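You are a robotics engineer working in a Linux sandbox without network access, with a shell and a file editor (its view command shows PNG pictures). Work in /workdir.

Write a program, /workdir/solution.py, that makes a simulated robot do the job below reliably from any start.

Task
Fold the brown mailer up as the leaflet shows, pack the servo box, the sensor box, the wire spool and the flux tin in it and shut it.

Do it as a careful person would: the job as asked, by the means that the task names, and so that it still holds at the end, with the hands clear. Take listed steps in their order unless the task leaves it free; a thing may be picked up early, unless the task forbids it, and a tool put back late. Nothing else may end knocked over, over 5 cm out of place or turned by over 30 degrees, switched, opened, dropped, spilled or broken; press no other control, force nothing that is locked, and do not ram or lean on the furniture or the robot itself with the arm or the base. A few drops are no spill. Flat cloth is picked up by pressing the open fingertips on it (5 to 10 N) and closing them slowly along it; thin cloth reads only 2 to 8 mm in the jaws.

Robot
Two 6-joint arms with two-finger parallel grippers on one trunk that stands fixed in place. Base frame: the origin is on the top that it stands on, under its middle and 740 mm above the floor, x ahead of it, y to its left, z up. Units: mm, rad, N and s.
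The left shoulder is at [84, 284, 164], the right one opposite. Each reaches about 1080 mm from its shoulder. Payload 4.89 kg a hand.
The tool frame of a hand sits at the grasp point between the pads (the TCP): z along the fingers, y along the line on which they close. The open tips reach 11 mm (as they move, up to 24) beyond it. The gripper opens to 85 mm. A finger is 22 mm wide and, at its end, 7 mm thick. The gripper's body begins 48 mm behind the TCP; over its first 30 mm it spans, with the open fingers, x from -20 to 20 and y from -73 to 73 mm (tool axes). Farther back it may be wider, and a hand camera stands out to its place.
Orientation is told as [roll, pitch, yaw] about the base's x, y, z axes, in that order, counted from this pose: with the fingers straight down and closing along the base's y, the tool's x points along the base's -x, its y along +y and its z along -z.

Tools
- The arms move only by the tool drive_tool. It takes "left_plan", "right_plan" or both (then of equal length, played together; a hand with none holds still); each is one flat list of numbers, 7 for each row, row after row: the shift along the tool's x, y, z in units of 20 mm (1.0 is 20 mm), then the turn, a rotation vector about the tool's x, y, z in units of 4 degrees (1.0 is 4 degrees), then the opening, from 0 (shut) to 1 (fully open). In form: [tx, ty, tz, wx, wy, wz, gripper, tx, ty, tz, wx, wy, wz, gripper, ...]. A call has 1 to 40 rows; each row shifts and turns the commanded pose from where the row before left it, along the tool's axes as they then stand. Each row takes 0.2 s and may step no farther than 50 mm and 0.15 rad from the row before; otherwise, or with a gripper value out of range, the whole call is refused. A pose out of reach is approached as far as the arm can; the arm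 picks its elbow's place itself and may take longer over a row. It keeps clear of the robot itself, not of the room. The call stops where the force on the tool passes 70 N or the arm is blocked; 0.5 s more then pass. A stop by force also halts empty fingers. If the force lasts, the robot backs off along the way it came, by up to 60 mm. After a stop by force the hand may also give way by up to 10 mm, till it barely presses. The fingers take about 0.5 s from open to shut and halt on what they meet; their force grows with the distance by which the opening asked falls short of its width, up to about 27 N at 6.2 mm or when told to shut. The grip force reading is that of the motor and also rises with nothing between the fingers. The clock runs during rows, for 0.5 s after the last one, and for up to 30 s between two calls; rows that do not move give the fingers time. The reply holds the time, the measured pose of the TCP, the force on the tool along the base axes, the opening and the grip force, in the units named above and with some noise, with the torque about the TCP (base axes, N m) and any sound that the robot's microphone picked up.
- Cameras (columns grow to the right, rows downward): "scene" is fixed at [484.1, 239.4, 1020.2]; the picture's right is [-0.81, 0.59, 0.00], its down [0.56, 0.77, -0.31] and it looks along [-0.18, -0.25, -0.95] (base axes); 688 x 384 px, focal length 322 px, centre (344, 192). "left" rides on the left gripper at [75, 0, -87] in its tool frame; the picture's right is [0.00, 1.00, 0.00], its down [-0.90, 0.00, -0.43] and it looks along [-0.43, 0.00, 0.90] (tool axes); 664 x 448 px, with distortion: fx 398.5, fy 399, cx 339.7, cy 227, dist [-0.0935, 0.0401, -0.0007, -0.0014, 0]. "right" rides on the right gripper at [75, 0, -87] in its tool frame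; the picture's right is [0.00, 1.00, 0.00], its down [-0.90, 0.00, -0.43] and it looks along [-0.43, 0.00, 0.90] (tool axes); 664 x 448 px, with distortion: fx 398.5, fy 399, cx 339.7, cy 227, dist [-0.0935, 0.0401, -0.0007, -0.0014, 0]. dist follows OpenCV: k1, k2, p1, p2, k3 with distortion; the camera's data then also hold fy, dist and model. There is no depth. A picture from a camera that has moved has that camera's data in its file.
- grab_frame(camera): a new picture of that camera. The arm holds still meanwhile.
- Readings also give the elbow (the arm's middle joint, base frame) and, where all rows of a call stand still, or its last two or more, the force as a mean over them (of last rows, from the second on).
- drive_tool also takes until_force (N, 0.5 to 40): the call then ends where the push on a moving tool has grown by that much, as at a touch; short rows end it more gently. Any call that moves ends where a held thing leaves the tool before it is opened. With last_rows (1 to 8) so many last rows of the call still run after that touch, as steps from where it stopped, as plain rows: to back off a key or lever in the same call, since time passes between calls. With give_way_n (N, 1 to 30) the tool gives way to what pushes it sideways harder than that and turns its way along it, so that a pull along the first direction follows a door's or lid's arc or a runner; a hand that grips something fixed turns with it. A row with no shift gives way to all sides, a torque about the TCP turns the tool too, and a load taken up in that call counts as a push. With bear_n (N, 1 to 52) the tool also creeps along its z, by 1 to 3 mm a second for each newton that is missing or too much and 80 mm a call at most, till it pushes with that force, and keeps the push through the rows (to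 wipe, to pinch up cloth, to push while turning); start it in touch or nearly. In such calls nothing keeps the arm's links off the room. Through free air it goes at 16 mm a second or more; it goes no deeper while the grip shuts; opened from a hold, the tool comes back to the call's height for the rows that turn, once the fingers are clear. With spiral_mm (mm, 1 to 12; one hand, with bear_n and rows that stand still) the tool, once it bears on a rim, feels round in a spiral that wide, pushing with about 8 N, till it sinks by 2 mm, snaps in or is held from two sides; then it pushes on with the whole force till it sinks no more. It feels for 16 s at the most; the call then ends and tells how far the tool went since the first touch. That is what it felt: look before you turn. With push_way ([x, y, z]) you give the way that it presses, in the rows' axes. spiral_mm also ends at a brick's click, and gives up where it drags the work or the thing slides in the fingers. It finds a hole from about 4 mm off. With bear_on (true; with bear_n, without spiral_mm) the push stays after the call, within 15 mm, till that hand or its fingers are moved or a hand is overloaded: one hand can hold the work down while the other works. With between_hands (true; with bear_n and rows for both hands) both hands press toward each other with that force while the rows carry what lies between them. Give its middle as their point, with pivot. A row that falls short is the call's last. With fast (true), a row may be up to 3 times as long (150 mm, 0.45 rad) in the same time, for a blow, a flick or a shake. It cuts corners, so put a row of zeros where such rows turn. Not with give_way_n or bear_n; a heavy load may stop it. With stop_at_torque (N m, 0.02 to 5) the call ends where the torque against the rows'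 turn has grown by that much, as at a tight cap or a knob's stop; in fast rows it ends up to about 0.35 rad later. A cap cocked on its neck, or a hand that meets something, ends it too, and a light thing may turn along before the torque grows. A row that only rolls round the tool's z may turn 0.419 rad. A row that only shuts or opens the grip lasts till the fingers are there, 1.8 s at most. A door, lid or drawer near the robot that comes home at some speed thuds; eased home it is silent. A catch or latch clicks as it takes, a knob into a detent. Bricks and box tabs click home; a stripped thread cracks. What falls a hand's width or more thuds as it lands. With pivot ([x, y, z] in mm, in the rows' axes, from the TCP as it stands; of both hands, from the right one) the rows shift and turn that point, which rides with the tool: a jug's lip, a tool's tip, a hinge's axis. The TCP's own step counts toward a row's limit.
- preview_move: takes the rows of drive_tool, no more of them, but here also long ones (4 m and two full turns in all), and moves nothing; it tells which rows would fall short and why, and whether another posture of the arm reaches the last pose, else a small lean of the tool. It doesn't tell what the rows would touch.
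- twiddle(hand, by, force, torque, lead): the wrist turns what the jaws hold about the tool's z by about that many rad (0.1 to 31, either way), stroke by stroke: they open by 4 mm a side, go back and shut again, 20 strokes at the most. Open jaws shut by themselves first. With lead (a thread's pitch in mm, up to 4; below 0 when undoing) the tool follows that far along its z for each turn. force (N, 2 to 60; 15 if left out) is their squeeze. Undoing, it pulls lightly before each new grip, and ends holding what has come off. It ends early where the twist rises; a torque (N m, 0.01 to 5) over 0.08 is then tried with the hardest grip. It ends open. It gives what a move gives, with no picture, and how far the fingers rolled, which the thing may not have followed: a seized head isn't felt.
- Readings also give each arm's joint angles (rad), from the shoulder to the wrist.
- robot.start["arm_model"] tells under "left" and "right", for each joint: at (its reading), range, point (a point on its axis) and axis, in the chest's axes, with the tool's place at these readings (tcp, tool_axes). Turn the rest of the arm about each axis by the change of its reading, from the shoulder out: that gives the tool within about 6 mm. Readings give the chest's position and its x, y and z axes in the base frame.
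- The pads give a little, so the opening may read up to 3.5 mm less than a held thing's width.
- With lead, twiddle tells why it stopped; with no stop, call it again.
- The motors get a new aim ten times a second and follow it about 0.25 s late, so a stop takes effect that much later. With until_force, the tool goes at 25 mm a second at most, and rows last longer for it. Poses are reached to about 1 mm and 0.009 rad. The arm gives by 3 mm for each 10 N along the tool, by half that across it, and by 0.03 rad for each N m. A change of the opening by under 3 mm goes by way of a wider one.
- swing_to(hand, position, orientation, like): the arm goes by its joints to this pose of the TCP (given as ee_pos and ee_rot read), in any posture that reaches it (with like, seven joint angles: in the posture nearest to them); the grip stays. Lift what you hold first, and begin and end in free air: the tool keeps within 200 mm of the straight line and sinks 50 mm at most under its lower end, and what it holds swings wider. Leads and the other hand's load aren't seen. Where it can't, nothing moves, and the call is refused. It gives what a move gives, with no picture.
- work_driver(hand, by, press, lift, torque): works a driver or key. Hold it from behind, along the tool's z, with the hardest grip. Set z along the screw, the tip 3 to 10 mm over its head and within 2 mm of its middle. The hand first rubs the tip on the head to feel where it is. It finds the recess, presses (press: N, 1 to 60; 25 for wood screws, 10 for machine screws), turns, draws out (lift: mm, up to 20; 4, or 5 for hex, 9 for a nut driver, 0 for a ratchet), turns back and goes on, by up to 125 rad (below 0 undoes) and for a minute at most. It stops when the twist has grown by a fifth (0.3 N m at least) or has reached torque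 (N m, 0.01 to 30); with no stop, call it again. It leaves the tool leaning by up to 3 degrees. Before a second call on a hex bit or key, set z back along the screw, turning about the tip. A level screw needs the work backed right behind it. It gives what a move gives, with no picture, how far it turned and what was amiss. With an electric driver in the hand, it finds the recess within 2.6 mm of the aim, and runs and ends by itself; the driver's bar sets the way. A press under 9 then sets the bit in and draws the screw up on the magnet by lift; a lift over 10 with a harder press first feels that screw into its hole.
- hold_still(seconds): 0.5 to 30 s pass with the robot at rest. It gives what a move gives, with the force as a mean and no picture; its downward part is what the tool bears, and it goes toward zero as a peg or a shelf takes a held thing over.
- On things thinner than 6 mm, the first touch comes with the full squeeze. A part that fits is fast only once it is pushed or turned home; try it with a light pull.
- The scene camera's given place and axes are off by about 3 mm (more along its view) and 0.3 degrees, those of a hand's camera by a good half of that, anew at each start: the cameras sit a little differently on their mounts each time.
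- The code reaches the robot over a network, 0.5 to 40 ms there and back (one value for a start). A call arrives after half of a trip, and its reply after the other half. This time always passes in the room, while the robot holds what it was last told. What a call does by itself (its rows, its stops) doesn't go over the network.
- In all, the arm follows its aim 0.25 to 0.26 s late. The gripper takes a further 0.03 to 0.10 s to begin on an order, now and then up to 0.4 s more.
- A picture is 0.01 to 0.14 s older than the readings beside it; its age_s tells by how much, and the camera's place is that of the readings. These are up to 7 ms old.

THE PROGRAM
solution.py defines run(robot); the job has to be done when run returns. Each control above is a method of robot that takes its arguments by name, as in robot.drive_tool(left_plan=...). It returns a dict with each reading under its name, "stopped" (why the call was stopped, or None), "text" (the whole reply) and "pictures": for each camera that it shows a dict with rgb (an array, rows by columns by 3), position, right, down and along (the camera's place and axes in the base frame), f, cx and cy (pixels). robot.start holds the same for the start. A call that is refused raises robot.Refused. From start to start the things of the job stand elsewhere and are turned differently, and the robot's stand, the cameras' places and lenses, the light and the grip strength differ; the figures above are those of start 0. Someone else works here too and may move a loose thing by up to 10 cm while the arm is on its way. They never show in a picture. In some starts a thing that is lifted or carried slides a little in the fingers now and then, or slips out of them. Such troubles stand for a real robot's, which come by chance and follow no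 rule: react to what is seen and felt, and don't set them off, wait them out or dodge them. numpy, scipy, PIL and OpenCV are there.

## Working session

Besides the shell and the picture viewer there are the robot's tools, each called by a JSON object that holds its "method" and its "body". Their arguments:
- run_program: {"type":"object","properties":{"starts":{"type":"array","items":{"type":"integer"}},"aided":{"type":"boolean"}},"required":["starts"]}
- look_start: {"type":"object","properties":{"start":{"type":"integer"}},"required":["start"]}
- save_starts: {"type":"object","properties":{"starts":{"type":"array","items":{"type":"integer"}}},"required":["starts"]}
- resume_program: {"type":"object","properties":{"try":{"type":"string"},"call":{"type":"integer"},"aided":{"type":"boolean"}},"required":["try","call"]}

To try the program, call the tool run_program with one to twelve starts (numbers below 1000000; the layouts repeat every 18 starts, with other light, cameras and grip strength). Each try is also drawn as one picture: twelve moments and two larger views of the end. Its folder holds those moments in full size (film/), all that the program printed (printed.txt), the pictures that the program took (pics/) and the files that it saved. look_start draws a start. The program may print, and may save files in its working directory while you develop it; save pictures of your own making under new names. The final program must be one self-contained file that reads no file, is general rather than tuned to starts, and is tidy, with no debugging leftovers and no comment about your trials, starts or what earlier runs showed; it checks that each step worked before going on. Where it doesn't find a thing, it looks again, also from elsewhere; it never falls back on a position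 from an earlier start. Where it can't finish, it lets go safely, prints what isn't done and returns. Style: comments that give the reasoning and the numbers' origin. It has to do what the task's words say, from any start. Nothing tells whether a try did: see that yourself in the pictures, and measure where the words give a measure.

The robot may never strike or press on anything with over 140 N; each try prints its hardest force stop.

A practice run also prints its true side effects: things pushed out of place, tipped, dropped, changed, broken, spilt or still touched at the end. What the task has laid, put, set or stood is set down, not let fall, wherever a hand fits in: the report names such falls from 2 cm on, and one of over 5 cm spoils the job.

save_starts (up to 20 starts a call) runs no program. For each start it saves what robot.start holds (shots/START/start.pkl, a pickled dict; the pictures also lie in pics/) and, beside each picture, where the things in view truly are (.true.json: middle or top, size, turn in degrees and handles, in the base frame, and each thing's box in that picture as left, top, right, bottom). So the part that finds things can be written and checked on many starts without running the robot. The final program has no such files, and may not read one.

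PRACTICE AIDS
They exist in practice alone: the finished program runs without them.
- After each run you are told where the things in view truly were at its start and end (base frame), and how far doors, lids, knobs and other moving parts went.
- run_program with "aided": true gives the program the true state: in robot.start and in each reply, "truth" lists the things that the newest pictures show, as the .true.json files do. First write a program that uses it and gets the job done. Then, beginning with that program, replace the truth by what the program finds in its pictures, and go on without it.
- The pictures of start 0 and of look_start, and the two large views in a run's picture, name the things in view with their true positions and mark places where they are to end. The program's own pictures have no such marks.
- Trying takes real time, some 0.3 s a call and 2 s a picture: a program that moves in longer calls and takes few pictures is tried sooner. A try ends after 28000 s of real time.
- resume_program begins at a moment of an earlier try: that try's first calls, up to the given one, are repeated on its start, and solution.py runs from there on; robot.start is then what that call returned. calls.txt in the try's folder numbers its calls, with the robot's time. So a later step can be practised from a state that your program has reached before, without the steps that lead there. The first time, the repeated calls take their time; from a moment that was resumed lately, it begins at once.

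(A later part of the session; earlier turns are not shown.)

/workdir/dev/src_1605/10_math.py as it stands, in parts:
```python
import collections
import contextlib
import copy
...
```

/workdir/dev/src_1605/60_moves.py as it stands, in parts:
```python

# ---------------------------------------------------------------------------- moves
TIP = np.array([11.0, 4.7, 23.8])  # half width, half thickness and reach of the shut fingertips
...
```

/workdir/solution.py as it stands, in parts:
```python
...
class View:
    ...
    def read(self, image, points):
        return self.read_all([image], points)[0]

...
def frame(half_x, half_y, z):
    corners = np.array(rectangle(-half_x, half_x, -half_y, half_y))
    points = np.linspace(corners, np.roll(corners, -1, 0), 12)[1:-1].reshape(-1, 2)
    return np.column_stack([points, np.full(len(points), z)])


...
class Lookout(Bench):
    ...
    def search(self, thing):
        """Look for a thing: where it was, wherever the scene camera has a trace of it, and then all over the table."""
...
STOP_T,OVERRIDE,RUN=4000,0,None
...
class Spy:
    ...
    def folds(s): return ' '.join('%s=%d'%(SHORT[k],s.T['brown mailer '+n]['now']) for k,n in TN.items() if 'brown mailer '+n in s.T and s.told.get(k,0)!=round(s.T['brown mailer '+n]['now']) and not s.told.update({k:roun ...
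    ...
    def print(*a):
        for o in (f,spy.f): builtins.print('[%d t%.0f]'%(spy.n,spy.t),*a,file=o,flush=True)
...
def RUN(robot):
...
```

```bash
cd /workdir && sed -n 331,640p src/60_moves.py
```

```text
def _with_pinch(keys, openings, s, cost, peak):
    """A roll's last keys: astride the double wall, shut on it, rubbed down it, and pressing on its top."""
    (p, R, folds), astride = keys[-1], min(openings[-1], ASTRIDE)
    y, home = p[1] + TIP[2] * R[1, 2], {**folds, ("top", s): 90, ("inner", s): 90}
    pinch = _astride(s, y, R, 12, 11), R, home
    top = np.array([s * (DOUBLE_WALL_X - 3), y, BOX_HEIGHT + 3 + TIP[0] * abs(R[2, 0])]) - TIP[2] * R[:, 2], R, home
    tail = [(_astride(s, y, R, 12, astride), R, folds), pinch, backed_off(pinch, -7.5 * EZ), backed_off(top, 10), top, backed_off(top, 30)]
    return Move(keys + tail, openings + [astride, 11, ASTRIDE, ASTRIDE, 0, 0], double_wall(s), cost, peak=peak)


def side_rerolls(folds, s):
    """A side flap that has sprung out again lies over the ears like a hook. The outer finger of the leaning hand stands
    the wall up while the inner one passes over the hook. That one then takes it down right beside its apex: pushed
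    farther out, it would bend at its last crease alone, and the tabs would stay above their slots."""
    outer, wide, narrow, moves = ("outer", s), 80.0, 13.0, []
    stages = [folds] + between(folds, {outer: 90}, 4)
    tops = [fold_up(f)[outer].at(s * TOP_X, 0) for f in stages]
    # Stages, where the outer fingertip is (out and up), the hand's lean as a share of the first one, and its opening.
    course = [(f, abs(top[0]), top[2] - 9, 1, wide) for f, top in zip(stages, tops)]
    course += [(stages[-1], SIDE_X, height, 1, opening) for height, opening in np.linspace((51, wide), (55, narrow), 10)[1:-1]]
    course += [({**stages[-1], ("top", s): top, ("inner", s): 70}, SIDE_X, height, share, narrow)
               for top, height, share in ((60, 55, 1), (80, 52, 0.5), (92, 48, 0))]
    for y, sideways, camera, lean in itertools.product((0, -10), (0, 10, 20, -10), (90, -90), (30, 22)):
        keys = []
        for f, wall, height, share, opening in course:
            R = turn(EX, sideways) @ tool_axes(camera, share * lean, 90 - 90 * s)
            finger = R[:, 1] * np.sign(s * R[0, 1]) * opening / 2
            tip = np.array([s * (wall + CARD / 2 + 1), y, height + TIP[0] * abs(R[2, 0])])
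            keys.append((tip - finger - tip_reach(opening) * R[:, 2], R, f))
        near = backed_off(keys[0], 12 * s * EX)
        moves.append(_with_pinch([backed_off(near, 70), near] + keys, [wide, wide] + [stage[-1] for stage in course], s,
                                 abs(sideways) / 12 + abs(y) / 12, len(keys) + 1))
    return with_clear_entry(moves)


def wall_top_holds(s):
    """Ways to hold the box beside the lid's way: both fingertips press on the outer edge of a double wall."""
    holds = []
    for y, lean, camera in itertools.product((-15, 0, 15), (22, 30), (0, 180)):
        R, out = tool_axes(camera, lean, 90 - 90 * s), turn(s * EY, lean) @ (s * EX)
        holds.append(pressing(np.array([s * (SIDE_X + 0.8), y, BOX_HEIGHT - 0.7]) + 4.5 * out, R, 64.0, (lean - 22) / 10))
    return holds


def tuck_grip(folds, x, sideways, spin):
    """The key at which the fingers, coming over its rim, lie flat on the tuck flap."""
    tuck = fold_up(folds)["tuck"]
    R = tuck.axes @ turn(EZ, sideways) @ np.column_stack([EX, EZ, -EY]) @ turn(EZ, spin)
    return tuck.at(x, TUCK_Y + 12 + TIP[0] * abs(np.sin(np.radians(sideways)))) - TIP[2] * R[:, 2], R, folds


def tuck_clamps(folds):
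    """Ways to keep the lid from swinging, by gripping its tuck flap."""
    keys = [(tuck_grip(folds, x, sideways, spin), abs(sideways) / 25)
            for x, sideways, spin in itertools.product((0, -40, 40), (0, 15, -15, 30, -30), (0, 180))]
    return [Move([backed_off(key, 105), backed_off(key, 60), backed_off(key, 15), key], 48.0, cost=cost, clamps=True)
            for key, cost in keys]


WING_OVERBEND, TUCK_BEND = 158.0, 102.0


def wing_pushes(folds, s):
    """A wing slips past the double wall only if it springs back to no less than a right angle."""
    name = "wing", s
    peak = {**folds, name: WING_OVERBEND}
    stages = [(folds, name, 13)] + stages_of(name, 13, folds, peak, 10) + stages_of(name, 13, peak, sprung_back(peak, folds), 3)
    out, reclined = 90 - 90 * s, turn(EX, (folds["back"] + folds["lid"] - 90) / 2)
    ways = [((s * 132, 180), reclined @ tool_axes(side, lean, out), tool_axes(side, last_lean, out - s * aside), (lean + last_lean - 60) / 40)
            for lean, last_lean, aside, side in itertools.product((25, 45), (35, 50), (20, 50, 80), range(0, 360, 30))]
    return sweeps(stages, 10, ways, [name], leave=22)


def tuck_bends(folds):
    """The gripped tuck flap is turned about its crease. It is not overbent: its spring is what keeps the lid shut."""
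    peak = {**folds, "tuck": TUCK_BEND}
    stages = [folds] + between(folds, peak, 7) + between(peak, sprung_back(peak, folds), 3)
    moves = []
    for x, sideways, spin in itertools.product((0, -30, 30), (0, 20, -20), (0, 180)):
        keys = [tuck_grip(f, x, sideways, spin) for f in stages]
        keys = [backed_off(keys[0], 105), backed_off(keys[0], 60)] + keys + [backed_off(keys[-1], 60), backed_off(keys[-1], 90)]
        moves.append(Move(keys, [48.0] * 3 + [24.0] * (len(keys) - 3), ["tuck"], abs(sideways) / 20 + abs(x) / 40, peak=9))
    return moves


SHUT_OPENING, TUCK_ENTRY = 46.0, 119.0
BACK_UPRIGHT = 89.0  # the way down to the front wall is laid out for this, however the back wall really leans


def lid_sweeps(folds):
    """The front fingertip draws the lid along by its tuck flap, till the rear one bears on the lid. From there
    on the two hold the corner between them at a fixed angle and turn with it: the flap's rim clears the front
    wall only if it is bent by 104 degrees or more. Once it is in, the rear finger presses the lid down alone."""
    upright, start, stages, moves = {**folds, "back": BACK_UPRIGHT}, folds["lid"] + folds["back"] - BACK_UPRIGHT, [], []
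    corners = [(min(start + 14, max(start, 24)), folds["tuck"] + 10, 12)]
    corners += [(max(lid, start), *tuck) for lid, *tuck in ((25, 82, 15), (36, 100, 17), (45, TUCK_ENTRY, 17))]
    corners += [(lid, TUCK_ENTRY, 17) for lid in (54, 62, 70)]
    corners = [(folds["lid"], folds["tuck"], 12, folds["back"])] + [(*corner, BACK_UPRIGHT) for corner in corners]
    for first, second in zip(corners, corners[1:]):
        for lid, tuck, overlap, back in np.linspace(first, second, int(np.ceil(max(second[0] - first[0], 1) / 12)) + 1)[bool(stages):]:
            stages.append(({**folds, "back": back, "lid": lid, "tuck": tuck}, overlap))
    closing = [({**upright, "lid": lid, "tuck": tuck}, lean) for lid, tuck, lean in ((70, 103, 25), (80, 97, 22), (90, 90, 20))]
    tucks, lids = [fold_up(f)["tuck"] for f, _ in stages], [fold_up(f)["lid"] for f, _ in closing]
    for x, sideways, camera in itertools.product((0, -25, 25), (0, 12, -12), (0, 180)):
        def tool(lean):
            return turn(EY, sideways) @ tool_axes(camera, lean, -90)
        front = -np.sign(tool(0)[1, 1])
        keys = [pushing(f, tuck, (0, 1), (x, TUCK_END), tool(max(f["lid"] - 45, 0)), overlap, False, SHUT_OPENING, front)
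                for (f, overlap), tuck in zip(stages, tucks)]
        keys += [(tip_against(tool(lean), lid.at(x, TUCK_Y - 22, -CARD / 2), lid.axes[:, 2], SHUT_OPENING, -front), tool(lean), f)
                 for (f, lean), lid in zip(closing, lids)]
        near = backed_off(keys[0], 16 * unit(tucks[0].axes[:, 2] * [0, -1, -1]))
        moves.append(Move([backed_off(near, 60), near] + keys + [backed_off(keys[-1], 60 * EZ)], SHUT_OPENING,
                          ["tuck", "lid", "front"], abs(sideways) / 12 + abs(x) / 30))
    return with_clear_entry(moves)


LID_PLAY = 4.0  # mm; the front of a lid that is pressed home stands no higher than this above the walls


def lid_presses(folds):
    """The shut fingertips come down on the lid, a little behind the tuck flap's crease."""
    point, moves = fold_up(folds)["lid"].at(0, TUCK_Y - 20, -CARD / 2), []
    for camera, lean in itertools.product(range(0, 360, 45), (0, 15, -15)):
        R = tool_axes(camera, lean, camera)
        key = tip_against(R, point, -EZ), R, folds
        moves.append(Move([backed_off(key, by * EZ) for by in (80, 30, LID_PLAY, 0)], 0.0, ["lid", "tuck"], abs(lean) / 15))
    return moves


def stowings(folds, thing):
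    """Ways to lower a thing, held GRIP_HEIGHT above its foot, to its spot on the floor. Where the lid stands too
    close, the hand leans a little to the front; fingers that close from front and back then need more room there."""
    moves = []
    for camera, lean in itertools.product((0, 180) if thing.round else (90, -90), (0, 4) if thing.round else (0, 4, 8)):
        R = turn(EX, lean) @ tool_axes(camera)
        foot = np.array([*thing.spot, CARD + thing.size[1] / 2 * np.sin(np.radians(lean))]) + 0.8 * lean * thing.round * EY
        key = foot - (GRIP_HEIGHT + tip_reach(thing.width)) * R[:, 2], R, folds
        moves.append(Move([backed_off(key, by * EZ) for by in (110, 70, 8, 0)], thing.width + 7, cost=lean / 3, snug=10.0))
    return moves


def tilted(p, R, s):
    """A pose that rides along as the mailer is tipped by 8 degrees to lift one side flap off the table."""
    edge, tip = np.array([-s * SIDE_X, 0, 0]), turn(-s * EY, 8)
    return edge + (p - edge) @ tip.T, tip @ R


LEEWAY = 6.0  # card gives way by this much without harm


def passable(slack):
    """Which moves keep their due gap from the card. If none does, those that come nearest have to serve."""
    return slack > (0 if slack.max() > 0 else max(slack.max() - 1.5, -LEEWAY))


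def usable(holds, stages, leaning=()):
    """The card slack of holds that come in before some stages, stay through them and leave after them."""
    p, R = np.array([h.p for h in holds]), np.array([h.R for h in holds])
    openings, slack = np.array([h.opening for h in holds]), np.full(len(holds), 1e3)
    for folds, key in [(f, 3) for f in stages[::2]] + [(f, k) for f in (stages[-1], stages[0]) for k in (2, 1, 0)]:
        slabs = {name: slab for name, slab in fold_up(folds).items() if key < 3 or name not in leaning}
        for width in np.unique(openings):
            alive = (slack > -LEEWAY) & (openings == width)
            slack[alive] = np.minimum(slack[alive], card_slack(slabs, p[alive, key], R[alive, key], width))
    return slack


def swivel_costs(moves, holds):
    """Fingertips that only press on the blank resist about 1 N m, so they should be in line with the push."""
    def tips(some, key):
        return np.array([m.p[key] + TIP[2] * m.R[key, :, 2] for m in some])

    ways = unit((tips(moves, 2) - tips(moves, 1)) * [1, 1, 0] + 1e-6)
    torques = np.cross(ways[:, None], tips(holds, 3) - tips(moves, 2)[:, None])[..., 2] * [[m.newtons] for m in moves]
    return (torques / 600) ** 2 * [not hold.clamps for hold in holds]


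class Choice:
    """Moves of one kind, with their costs and a few of their keys for a first sifting."""

    def __init__(self, moves, costs, keys):
        self.moves, self.costs, self.opening = moves, costs, max(m.opening for m in moves)
        self.p, self.R = np.array([m.p[keys] for m in moves]), np.array([m.R[keys] for m in moves])

    def sift(self, room, mailer, hand, among):
        """Rough merits (minus infinity where a move is ruled out) and the arm's balls."""
        merit, among = np.full(len(self.moves), -np.inf), np.flatnonzero(among)
        q, reach = inverse_kinematics(hand, *mailer.to_base(self.p[among], self.R[among]))
        among, q = among[reach.min(1) > 0], q[reach.min(1) > 0]
        slack, balls, radii = room.arm_slack(hand, q, self.opening, rough=True)
        merit[among] = comfort(slack.min(1) + 3) - self.costs[among]
        return merit, dict(zip(among, balls)), radii


class Task:
    """The moves of a working hand and, if it needs one, the holds that go with them. Whatever
    does not depend on where the mailer stands is worked out here, once."""

    def __init__(self, moves, holds=(), leaning=(), tilt=0, fetch_from=None, sequel=None):
        """A sequel is a later task that has to be possible at the same place."""
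        self.sequel = sequel
        self.held, self.tilt, self.fetch_from, self.work, self.holds = bool(holds), tilt, fetch_from, None, None
        self.stages, openings, touches = moves[0].folds, moves[0].openings, moves[0].touches
        p, R = np.array([m.p for m in moves]), np.array([m.R for m in moves])
        slack = np.full(len(moves), 1e3)
        for k, folds in enumerate(self.stages):
            alive = slack > -LEEWAY
            slack[alive] = np.minimum(slack[alive],
                                      card_slack(fold_up(folds), p[alive, k], R[alive, k], openings[k], touches) + moves[0].snug)
        keys = np.unique(np.linspace(0, len(self.stages) - 1, 5).astype(int))
        self.work = self._choice(moves, slack, keys)
        self.rims = np.array([rim_points(folds) for folds in self.stages])
        self.swept = np.vstack(self.rims[keys])
        self.ideal = -self.work.costs.min() if self.work else -np.inf
        if holds and self.work:
            self._match_holds(holds, leaning)

    @staticmethod
    def _choice(moves, slack, keys):
        costs, kept = np.array([m.cost for m in moves]) + np.maximum(5 - slack, 0), passable(slack)
        return Choice(list(itertools.compress(moves, kept)), costs[kept], keys) if kept.any() else None

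    def shake(self, rng, by):
        """Blur the costs, so that a way that has failed is not chosen over and over."""
        for choice in filter(None, (self.work, self.holds)):
            choice.costs = choice.costs + rng.uniform(-by, by, len(choice.costs))

    def _match_holds(self, holds, leaning):
        self.holds = self._choice(holds, usable(holds, self.stages, leaning), [3])
        if self.holds:
            holder, radii = place_gripper(self.holds.p[:, 0], self.holds.R[:, 0], self.holds.opening, rough=True)
            worker, own = place_gripper(np.array([m.p[::2] for m in self.work.moves]),
                                        np.array([m.R[::2] for m in self.work.moves]), self.work.opening, rough=True)
            self.pair_slack = np.array([ball_gap(w.reshape(-1, 3), np.tile(own, len(w)), holder, radii)
                                        for w in worker]) - HANDS_GAP + 3
            self.pair_costs = swivel_costs(self.work.moves, self.holds.moves)
            self.ideal = (comfort(self.pair_slack) - self.pair_costs - self.work.costs[:, None] - self.holds.costs).max()

    def staff(self, room, mailer, holding=None, hands=HANDS):
        """The best (merit, hand, move, hold) with the mailer standing so, or None. A hand that
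        is already holding the mailer is gladly left where it is."""
        if not self.work or (self.held and not self.holds):
            return None
        rims = mailer.origin + self.swept @ mailer.axes.T
        if room.card_slack(rims) < -8 or (self.sequel and not self.sequel.staff(room, mailer)):
            return None
        options = [option for hand in hands for option in self._options(room, mailer, hand, holding)]
        options.sort(key=lambda option: -option[0])
        best, checked = None, {}

        def check(hand, move, rims):
            if (hand, move) not in checked:
                p, R = move.entry
                if move.clamps:
                    last = move.p[-1:], move.R[-1:]
                    p, R = (np.concatenate(a) for a in zip((p, R), tilted(*last, self.tilt), last))
                slack, q, balls, radii = room.pose_slack(hand, *mailer.to_base(p, R), move.opening)
                links = mailer.from_base(balls[:, -len(LINK_RADII):])
                slack = np.minimum(slack, ball_gap(links, LINK_RADII, rims, np.zeros(rims.shape[-2])))
                unbroken = np.abs(np.diff(q, axis=0)).max() < 2  # no joint may wrap round its stop
                checked[hand, move] = (slack.min() if unbroken else -1), balls, radii
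            return checked[hand, move]

        for rough, cost, hand, move, hold in options[:30]:
            if best and rough <= best[0] + 1:
                break
            slack, balls, radii = check(hand, move, self.rims)
            merit = comfort(slack) - cost
            if hold and slack > 0:
                hold_slack, hold_balls, hold_radii = check(OTHER[hand], hold, self.swept)
                gaps = np.r_[ball_gap(balls, radii, hold_balls[-1], hold_radii), ball_gap(balls[-1], radii, hold_balls, hold_radii)]
                merit += comfort(hold_slack) + comfort(gaps.min() - HANDS_GAP - room.caution)
            if np.isfinite(merit) and (best is None or merit > best[0]):
                best = float(merit), hand, move, hold
        haul = 0 if self.fetch_from is None else max(length(mailer.origin - self.fetch_from) - 450, 0)
        return best and (best[0] - 8 * shoulder_block(rims) - haul / 30, *best[1:])

    def _options(self, room, mailer, hand, holding):
        """The most promising (rough merit, cost, hand, move, hold) for one working hand."""
        work, holds = self.work, self.holds
        merit, work_balls, radii = work.sift(room, mailer, hand, np.ones(len(work.moves), bool))
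        if not self.held:
            return [(m, work.costs[i], hand, work.moves[i], None) for i, m in enumerate(merit) if np.isfinite(m)]
        fitting = (self.pair_slack[np.isfinite(merit)] > 0).any(0)
        if not fitting.any():
            return []
        tips = mailer.origin + (holds.p[:, 0] + 20 * holds.R[:, 0, :, 2]) @ mailer.axes.T
        hold_merit, hold_balls, _ = holds.sift(room, mailer, OTHER[hand], fitting & (room.on_table(tips) > 35))
        kept = 2.5 * np.array([holding == (OTHER[hand], h) for h in holds.moves])
        pairs = merit[:, None] + hold_merit + kept + comfort(self.pair_slack) - self.pair_costs
        best = np.argsort(-pairs, axis=None)[:200]
        rows, columns = np.unravel_index(best[np.isfinite(pairs.flat[best])], pairs.shape)
        if not len(rows):
            return []
        gaps = ball_gap(np.array([work_balls[i] for i in rows]), radii, np.array([hold_balls[j] for j in columns]), radii).min(1)
        totals = pairs[rows, columns] - comfort(self.pair_slack[rows, columns]) + comfort(gaps - HANDS_GAP + 3)
        return [(total, work.costs[i] + holds.costs[j] + self.pair_costs[i, j] - kept[j], hand, work.moves[i], holds.moves[j])
                for total, i, j in zip(totals, rows, columns) if np.isfinite(total)]


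def comfort(slack):
    """A merit for slack: none of it rules a way out, more than 15 mm brings nothing more."""
    return np.where(slack > 0, np.minimum(slack - 15, 0) / 3, -np.inf)
```

```bash
cd /workdir && cat > /tmp/e.py <<'E'
from dev.sub import *
sub('src/10_math.py','import collections\n','''"""Folds the mailer up in the leaflet's order, packs four things in it and shuts it.

The order is: front and back walls, the four ears, the side walls rolled over them, the things, the lid's wings
and tuck flap, the lid. The blank lies loose, so one hand holds it while the other one folds.

The program keeps a model of the mailer: its place on the table and the angle of each crease. After each step
the model is fitted to pictures from the hands' cameras, and the next step is chosen by what they show, so one
that did not work is simply due again. Each step comes in many variants, laid out in the mailer's own frame. The
one that leaves both arms most room is taken; if all are cramped, the mailer is first slid to a better place.

The file runs from the bottom layer up: models of the arms and the mailer, path finding, driving, reading the
pictures, the moves, and last the job itself.
"""
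import collections
''')
sub('src/60_moves.py','''shut fingertips


# A crease that is held for some seconds keeps this share of its bend and springs back by the rest.
SET_SHARE = 0.59
''','''shut fingertips
SET_SHARE = 0.59  # a crease that is held for some seconds keeps this share of its bend and springs back by the rest
''')
E
PYTHONPATH=. python3 /tmp/e.py; ./build.sh; cat > /tmp/unused.py <<'E'
import ast,re,collections
src=open('/workdir/solution.py').read(); t=ast.parse(src)
words=collections.Counter(re.findall(r'[A-Za-z_][A-Za-z_0-9]*',src))
names=set()
for n in ast.walk(t):
    if isinstance(n,(ast.FunctionDef,ast.ClassDef)): names.add(n.name)
    if isinstance(n,ast.Name) and isinstance(n.ctx,ast.Store): names.add(n.id)
    if isinstance(n,ast.Attribute) and isinstance(n.ctx,ast.Store): names.add(n.attr)
    if isinstance(n,ast.arg): names.add(n.arg)
loads=collections.Counter()
for n in ast.walk(t):
    if isinstance(n,ast.Name) and isinstance(n.ctx,ast.Load): loads[n.id]+=1
    if isinstance(n,ast.Attribute) and isinstance(n.ctx,ast.Load): loads[n.attr]+=1
print('never loaded',[n for n in names if not loads[n] and not n.startswith('__')])
for f in ast.walk(t):
    if isinstance(f,ast.FunctionDef):
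        l={n.id for n in ast.walk(f) if isinstance(n,ast.Name) and isinstance(n.ctx,ast.Load)}
        s={n.id for n in ast.walk(f) if isinstance(n,ast.Name) and isinstance(n.ctx,ast.Store)}|{a.arg for a in f.args.args}
        u=s-l-{'_','self'}
        if u: print(f.name,u)
L=src.split('\n')
print('lines',len(L),'>130:',sum(len(l)>130 for l in L),'>140:',sum(len(l)>140 for l in L),'max',max(map(len,L)))
for i,l in enumerate(L):
    if l.startswith('# ------'): print(i+1,repr(L[i-3][:20]),repr(L[i-2]),repr(L[i-1]),l[-30:])
print([ (i+1,l.strip()[:100]) for i,l in enumerate(L) if re.search(r'(?i)\b(trial|debug|earlier run|start \d|layout|truth|todo)\b',l)])
E
python3 /tmp/unused.py; tail -c 200 solution.py | cat -A | tail -4
```

```text
never loaded ['run', '_']
forward_kinematics {'q1'}
doubt {'axes', 'hand'}
doubt {'axes', 'hand'}
lines 3220 >130: 40 >140: 9 max 149
87 '    return turn(np.c' '' '' --------------------- the arms
232 '    return gaps.min(' '' '' ------------------- the mailer
409 '        return (p - ' '' '' ---------------- keeping clear
597 '        return [star' '    return (route.by_stopovers() or route.by_trees(trail)) if detours else None' '' ---------------------- driving
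714 '        return self.' '' '' --------------------- pictures
812 '        return view' '' '' ------------- finding the room
959 '    signs = np.sign(' '    return [Slab(table.origin + np.mean(z) * EZ, table.axes, rectangle(*x, *y) * signs, np.ptp(z) / 2) for x, y, z in BUILDING.values()]' '' ----------- fitting the mailer
1282 '    return states(ma' '                      key=lambda found: found[1])[0][None])[0]' '' ----------- the things to pack
1385 '            Thing("w' '            Thing("flux tin", (39, 39, 17), (-42, 17), 0.33, (51, 1), [(15.2, 1), (18.2, -1)])]' '' ------------------------ moves
2020 '' '' '' ------------- choosing a place
2117 '            checked ' '        return self.places[chain]' '' ---------------- getting about
2230 '        return self.' '' '' ---------------------- looking
2504 '        raise Troubl' '' '' ---------------------- working
2928 '                self' '' '' ---------------------- the job
[]
            if job.mailer:$
                job.unload()$
                job.retreat()$
$
```

```bash
cd /workdir && cat > build.sh <<'E'
#!/bin/sh
# build.sh            -> final single file
# build.sh STOP_T OVERRIDE [extra.py] -> with the logging harness
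cd /workdir
python3 -c "
import glob
print('\n\n\n'.join(open(f).read().strip('\n') for f in sorted(glob.glob('src/*.py'))))" > solution.py
if [ -n "$1" ]; then (echo "STOP_T,OVERRIDE,RUN=$1,$2,None"; cat dev/h.py; [ -n "$3" ] && cat dev/$3) >> solution.py; fi
python3 -m py_compile solution.py
E
./build.sh; awk 'length>120' solution.py | wc -l; awk 'length>130 {print FILENAME":"FNR": "$0}' src/*.py; cat dev/h.py; cat dev/dry.sh
```

```text
103
src/40_plan.py:106:     """The search for postures from start to goal, joined by straight lines in joint space, along which slack_of stays positive."""
src/40_plan.py:164:             aims = np.vstack([self.near_postures(20, 2.0), any_postures(self.rng, 25, self.ends.min(0) - wider, self.ends.max(0) + wider)])
src/52_view.py:79:         return [cv2.remap(image.astype(np.float32, copy=False), rows, None, cv2.INTER_LINEAR).ravel()[:count].reshape(pixels.shape[:-1])
src/54_room.py:77:     """The leaflet leans back on its stand. It has to hide the table wherever that looks white, and nowhere where it looks green."""
src/54_room.py:88:         points, axes = placed(places, leaflet_points(*np.meshgrid(*[(np.arange(n) + 0.5) / n for n in (count + count // 3, count)])))
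src/54_room.py:93:             area = np.abs(_dot(rays, normals[:, None])) / length(rays) * np.minimum(view.eye[2] / np.maximum(-rays[..., 2], 1), 2) ** 2
src/54_room.py:147:     return [Slab(table.origin + np.mean(z) * EZ, table.axes, rectangle(*x, *y) * signs, np.ptp(z) / 2) for x, y, z in BUILDING.values()]
src/56_fit.py:99:     """At what multiple of their distance the rays through some points first meet card (or infinity), for arrays of panel frames."""
src/56_fit.py:116:         self.frames, self.spots, self.owners = (origins[:1], axes[:1]), spots[1:][moved], np.eye(len(rivals))[np.nonzero(moved)[0]]
src/56_fit.py:146:         behind = (card_met(eye, self.corner + 3.5 * self.across, origins, axes) - 1) * self.range  # for a ray that just misses the rim
src/56_fit.py:238:         matrix, pull, found = map(sum, zip(*[rims.measure(view.corrected(state[CAMERA_SLOTS[view.camera]]), reach) for view in views]))
src/58_things.py:43:         tips = np.r_[self.place[:2], self.foot + GRIP_HEIGHT + TIP[0] * abs(R[2, 0])] - 0.7 * TIP[0] * np.sign(lean) * heading(side)
src/58_things.py:82:                 score, place = max((climb(lambda p: self.scores(view, soft, p * [1, 1, 0] + foot * EZ, placed(p, EZ[None])[1]), place,
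src/60_moves.py:264:     for x, y, camera, lean, side in itertools.product((-40, 0, 40), (-21, -14, -7, 0), range(-150, 0, 30), (15, 22, 30), (-60, -90, -120)):
src/60_moves.py:269:             for slabs in (fold_up({**folds, "back": 150, "lid": steep - 150}) for steep in LID_STOPPED + np.array([-20, -10, 0, 10]))]
src/60_moves.py:282:     ways = [((s * 141.5, toward * 74), tool_axes(side, lean, out + inward * aside), tool_axes(side, last_lean, out + inward * last_aside),
src/60_moves.py:283:              (lean + last_lean) / 60) for (lean, aside, last_lean, last_aside), side in itertools.product(leans, range(0, 360, 30))]
src/60_moves.py:336:     tail = [(_astride(s, y, R, 12, astride), R, folds), pinch, backed_off(pinch, -7.5 * EZ), backed_off(top, 10), top, backed_off(top, 30)]
src/60_moves.py:398:     ways = [((s * 132, 180), reclined @ tool_axes(side, lean, out), tool_axes(side, last_lean, out - s * aside), (lean + last_lean - 60) / 40)
src/60_moves.py:429:         for lid, tuck, overlap, back in np.linspace(first, second, int(np.ceil(max(second[0] - first[0], 1) / 12)) + 1)[bool(stages):]:
src/60_moves.py:601:                 gaps = np.r_[ball_gap(balls, radii, hold_balls[-1], hold_radii), ball_gap(balls[-1], radii, hold_balls, hold_radii)]
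src/65_places.py:8:     """A merit for keeping the mailer away from the table's edges, and from the mast and the arms' feet, where little can be done with it."""
src/70_bench.py:82:             p, R, _ = forward_kinematics(hand, np.vstack([q + 0.25 * rng.normal(size=q.shape), any_postures(rng, 2000, *JOINT_RANGE.T)]))
src/72_look.py:81:         """A view of as many of some points as can be seen past the robot and the mailer, if possible from the side that they face."""
src/72_look.py:98:             return (((sigmas(information + rims.promise(hand, eye, axes, visible)) / wanted) ** 2).sum() + 3 * (1 - visible.mean())
src/72_look.py:172:         self.mailer = mailer.folded({**dict.fromkeys(lying_flat(mailer.folds), 0.0), **dict.fromkeys(held_fast(mailer.folds), 90.0)})
src/72_look.py:188:                 if fit.match > 0.75 and (fit.sigma < 2.6 * wanted).all() and (len(views) > 1 or oddity(fit.state, expected) < 0.5):
src/72_look.py:222:         contest, possible = Contest(state_of(box), [state_of(box.folded(changes)) for changes in alternatives]), np.ones(len(alternatives), bool)
src/72_look.py:243:         """Take over the places of those things that a view shows, and return them. Off the board they are obstacles of their own."""
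src/74_work.py:111:             chain = chain[:max(np.cumprod(self.room.pose_slack(hand, p, axes[:, None] @ grip.R[[1, 3]], grip.opening)[0].min(1) > -4).sum(), 2)]
src/74_work.py:304:             slack, q, balls, radii = room.pose_slack(hand, p - np.array([0, 30, 65, 100])[:, None] * R[..., 2], R.repeat(4, 1), width + spare)
src/74_work.py:307:             options += [Grasp(merit - abs(grip[1]) / 15, hand, grip, width + spare) for merit, grip in zip(merits, some) if np.isfinite(merit)]
src/74_work.py:318:             self.clear_away(OTHER[hand], self.room.pose_slack(hand, p - np.outer([0, 100], R[:, 2]), np.array([R, R]), grasp.opening)[2:])
src/74_work.py:363:         self.note_things(self.view_points(thing.slab().origin + ring(120, 0, 8), (380, 460)), [other for other in self.things if not other.packed])
src/74_work.py:379:             if feet in ({0.0}, {BOARD_TOP}) and slab_gap(about, middle[None] + 10 * EZ, LOAD_RADIUS) > 8 and self.room.on_table(around).min() > 20:
src/80_job.py:46:             return Task(picks(F, ["front"], [(x, -WALL_Y - WALL_HEIGHT) for x in (-55, -32, 32, 55)], 50, 15), ON_FLOOR, sequel=sequel)
src/80_job.py:54:             yield Step("start the tuck flap", lambda: Task(picks(F, ["tuck"], [(x, TUCK_END) for x in (-30, 0, 30)], 55, 15), ON_LID),
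src/80_job.py:79:                 yield Step(f"raise the {side_name(s)} side", lambda s=s: Task(side_raises(F, s), ON_DOUBLE_WALL[-s] if caught else ON_FRONT, tilt=s),
src/80_job.py:150:         again = dict(outcomes=[{}] + self.last_step.outcomes[:1], limits=self.last_step.limits) if self.last_step and mishaps > 1 else {}
src/80_job.py:213:             pairs = [(task.staff(self.room, self.mailer, None, [hand]), self.best_grasp(thing, thing.grips(), [hand])) for hand in HANDS]

# ======== dev harness
import time, pickle, traceback, builtins, os, resource
np.set_printoptions(precision=1,suppress=True,linewidth=220)
TN={'front':'front wall','back':'back wall','lid':'lid','tuck':'tuck flap'}
for s_,w_ in ((1,'right'),(-1,'left')):
    for a_,b_ in (('front ear','front ear'),('back ear','back ear'),('wing','lid wing'),('outer','outer wall'),('top','wall top'),('inner','inner wall')): TN[a_,s_]=w_+' '+b_
SHORT={k:(k if isinstance(k,str) else ''.join(w[0] for w in k[0].split())+'+-'[k[1]<0]) for k in TN}
class Enough(BaseException): pass
class Spy:
    def __init__(s,robot):
        s.r=robot; s.start=robot.start; s.Refused=robot.Refused; s.T={}; s.seen=set(); s.note(robot.start); s.b=None; s.n=0; s.told={}; s.h='left'; s.t=robot.start['time']; s.f=open('rows.txt','w')
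    def note(s,l):
        s.seen=set()
        for t in l.get('truth',[]): s.T[t['name']]=t; s.seen.add(t['name'])
        return l
    def folds(s): return ' '.join('%s=%d'%(SHORT[k],s.T['brown mailer '+n]['now']) for k,n in TN.items() if 'brown mailer '+n in s.T and s.told.get(k,0)!=round(s.T['brown mailer '+n]['now']) and not s.told.update({k:round(s.T['brown mailer '+n]['now'])}))
    def __getattr__(s,name):
        f=getattr(s.r,name)
        def g(**k):
            if s.t>STOP_T: raise Enough()
            l=s.note(f(**k)); s.n+=1; s.t=l.get('time',s.t)
            if name=='preview_move' and 'fall short' in l['text']: print('    PREVIEW',l['text'][:400].replace('\n',' '))
            if name in('drive_tool','hold_still'):
                h=s.h='left' if 'left_plan' in k else 'right' if 'right_plan' in k else s.h; m=s.b.mailer or Mailer(0,0,0); t=s.T.get('brown mailer',{})
                F=np.array(l.get(h+'_mean force',l[h+'_force']))
                builtins.print(' #%d %s t%.0f'%(s.n,h[0],l['time']),m.from_base(np.array(l[h+'_ee_pos'])),'F',F@m.axes,'w%.1f'%l[h+'_gripper_width'],s.folds(),'H',np.array(l[OTHER[h]+'_force'])@m.axes,m.from_base(np.array(t.get('centre',[0,0,0])))[:2],'%.0f'%wrap(t.get('yaw',0)-m.yaw),t.get('tilt') or '',(l['stopped'] or '')[:110],[x for x in l['text'].split('\n') if 'lick' in x or 'hear' in x or 'thud' in x] or '',file=s.f,flush=True)
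            return l
        return g
_run=run
def run(robot):
    global print
    f=open('log.txt','w'); spy=Spy(robot); recs=[]; t0=time.time()
    def print(*a):
        for o in (f,spy.f): builtins.print('[%d t%.0f]'%(spy.n,spy.t),*a,file=o,flush=True)
    def true_mailer(b):
        t=spy.T.get('brown mailer')
        return t and Mailer(t['centre'][0],t['centre'][1],t['yaw'],{**b.mailer.folds,**{k:spy.T['brown mailer '+n]['now'] for k,n in TN.items() if 'brown mailer '+n in spy.seen}})
    def compare(b,tag,names=()):
        m=true_mailer(b)
        if not m: return print('   ',tag,b.mailer.place,' '.join('%s=%.0f'%(SHORT[k],b.mailer.folds[k]) for k in names))
        e=np.r_[m.from_base(b.mailer.origin)[:2],wrap(b.mailer.yaw-m.yaw)]; d={k:b.mailer.folds[k]-m.folds[k] for k in TN}
        fast=[k for k in held_fast(m.folds) if k in held_fast(b.mailer.folds)]
        bad=length(e[:2])>4 or abs(e[2])>2.5 or any(abs(d[k])>10 for k in TN if k not in fast)
        print('   ',tag,'err',e,' '.join('%s=%.0f(%+.0f)'%(SHORT[k],m.folds[k],d[k]) for k in TN if k in names or abs(d[k])>4 and k not in fast),'BAD' if bad else '')
        if bad and OVERRIDE: b.adopt(state_of(m))
    def wrap_method(cls,name):
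        def deco(g):
            old=getattr(cls,name); setattr(cls,name,lambda *a,**k:g(old,*a,**k))
        return deco
    @wrap_method(Lookout,'__init__')
    def _(old,b,r): spy.b=b; b.mailer=None; old(b,r)
    @wrap_method(Lookout,'view')
    def _(old,b,camera,picture=None):
        v=old(b,camera,picture); B=[b.arms.balls(h) for h in HANDS]
        v.rec=dict(call=0 if picture else spy.n,camera=camera,balls=np.vstack([B[0][0],B[1][0]]).astype('f4'),radii=np.r_[B[0][1],B[1][1]].astype('f4'),mount=b.mounts[camera].copy(),truth=[spy.T[n] for n in spy.seen],leaflet=b.leaflet and b.leaflet.corners(),board=b.board and b.board.corners(4),pose=b.arms.pose(camera) if camera!='scene' else None)
        recs.append(('view',v.rec)); return v
    @wrap_method(Lookout,'judge')
    def _(old,b,views,guesses,limits,spread):
        t=time.process_time(); fit=old(b,views,guesses,limits,spread); m=true_mailer(b)
        recs.append(('judge',dict(views=[v.rec for v in views],guesses=guesses,limits=limits,spread=spread,state=fit.state,truth=m and state_of(m))))
        print('      judge',[v.rec['call'] for v in views],views[-1].camera,'match %.2f stray %.2f'%(fit.match,stray_share(views,fit.state)),'sig',fit.sigma[:3],[round(float(fit.sigma[SLOT[n]]),1) for n in limits],'%.1fs'%(time.process_time()-t)); return fit
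    @wrap_method(Lookout,'look')
    def _(old,b,outcomes=({},),limits=None,**k):
        try: old(b,outcomes,limits,**k)
        except Trouble as e:
            print('    LOOK FAILED',e)
            if not OVERRIDE: raise
        compare(b,'look',list(limits or ()))
    @wrap_method(Lookout,'glance')
    def _(old,b,hand):
        was=b.mailer.place
        prior=state_of(b.mailer)
        try: return old(b,hand)
        finally:
            m=true_mailer(b); recs.append(('glance',dict(view=[r for k,r in recs if k=='view'][-1],prior=prior,truth=m and state_of(m))))
            compare(b,'glance %s moved %s'%(last_match[0],b.mailer.place-was))
    global borne_out
    last_match=['']; old_borne=borne_out
    def borne_out(views,fit,match): last_match[0]='m%.2f s%.2f'%(fit.match,stray_share(views,fit.state)); return old_borne(views,fit,match)
    @wrap_method(Lookout,'find_room')
    def _(old,b,views,margin):
        r=old(b,views,margin); T=spy.T; ax=lambda s:np.degrees(np.arctan2(s.axes[1,0],s.axes[0,0]))
        tr=lambda key:[(np.array(t['centre'][:2]),t['yaw']) for n,t in T.items() if key in n and 'centre' in t][:1]
        print('    room',r,'table',b.room.table.origin[:2],'%.0f'%ax(b.room.table),'leaflet',(b.leaflet.origin+96*heading(ax(b.leaflet)+90))[:2],'%.0f'%ax(b.leaflet),tr('leaflet'),'board',b.board.origin[:2],'%.0f'%ax(b.board),tr('board'),'blank',b.mailer.place); return r
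    @wrap_method(Lookout,'calibrate')
    def _(old,b):
        old(b); print('    mounts',*[np.round(b.mounts[h]*[1,1,1,10,10,10],1) for h in HANDS]); compare(b,'calibrated')
    @wrap_method(Lookout,'note_things')
    def _(old,b,view,things=None,enough=SEEN):
        found=old(b,view,things,enough); out=[]
        for t in things or b.things:
            T=spy.T.get(t.name)
            if t in found: out.append('%s %s'%(t.name[:4],'%s/%s'%(t.place,t.foot) if not T else np.r_[t.place[:2]-T['centre'][:2],0 if t.round else wrap(t.place[2]-T['yaw'],180),t.foot+t.height/2-T['centre'][2]]))
            elif things: out.append(t.name[:4]+' MISSED')
            if things and T and t.foot==CARD: out.append('in box at %s %.0f'%(true_mailer(b).from_base(np.array(T['centre'])),wrap(T['yaw']-b.mailer.yaw,180)))
        print('    things',view.rec['call'],view.camera,*out); return found
    @wrap_method(Thing,'slide_in')
    def _(old,t,view,p,R):
        r=old(t,view,p,R); T=spy.T.get(t.name); print('    slide_in',r,T and (np.array(T['centre'])-p)@R); return r
    @wrap_method(Lookout,'might_be')
    def _(old,b,a): n=spy.n; r=old(b,a); print('    might_be',r,'calls',spy.n-n); return r
    @wrap_method(Worker,'slide')
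    def _(old,b,h,g,c): print('  slide',h,'clamp' if g.clamps else 'drag',c[0],c[-1],len(c)); old(b,h,g,c)
    @wrap_method(Worker,'bring_out')
    def _(old,b,t,ag): was=t.place; old(b,t,ag); print('  brought out',was,t.place,b.grasp[1:])
    @wrap_method(Worker,'prepare')
    def _(old,b,task):
        h,m=old(b,task); o=b.holding and b.holding[1]
        print('  prepared',h,m.p[2],m.R[2][:,2]*100,'hold',o and (o.p[3],o.R[3][:,2]*100),'cpu %.0f real %.0f mem %d'%(time.process_time(),time.time()-t0,resource.getrusage(0).ru_maxrss/1e3)); return h,m
    @wrap_method(Job,'stand_clear')
    def _(old,b):
        old(b); spy.grab_frame(camera='scene'); print('FINAL',' '.join('%s=%d'%(SHORT[k],spy.T['brown mailer '+n]['now']) for k,n in TN.items() if 'brown mailer '+n in spy.T))
    try: (RUN or _run)(spy)
    except Enough: print('ENOUGH')
    except Exception: print('CRASH',traceback.format_exc())
    print('END cpu %.0f real %.0f'%(time.process_time(),time.time()-t0),os.getpid(),os.cpu_count())
    pickle.dump(recs,open('recs.pkl','wb'))
#!/bin/sh
cd /workdir; cat src/*.py > /tmp/dry_src.py
for k in "$@"; do echo $k; done | xargs -P2 -I{} sh -c 'OMP_NUM_THREADS=1 OPENBLAS_NUM_THREADS=1 timeout 500 python3 dev/dry2.py {} > /tmp/dry_{}.txt 2>&1'
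for k in "$@"; do echo "== $k: slides $(grep -c slide /tmp/dry_$k.txt) troubles $(grep -c '^(' /tmp/dry_$k.txt) trees $(grep -c trees /tmp/dry_$k.txt) $(grep -h 'Not fin\|Error' /tmp/dry_$k.txt) $(tail -1 /tmp/dry_$k.txt)"; done
```

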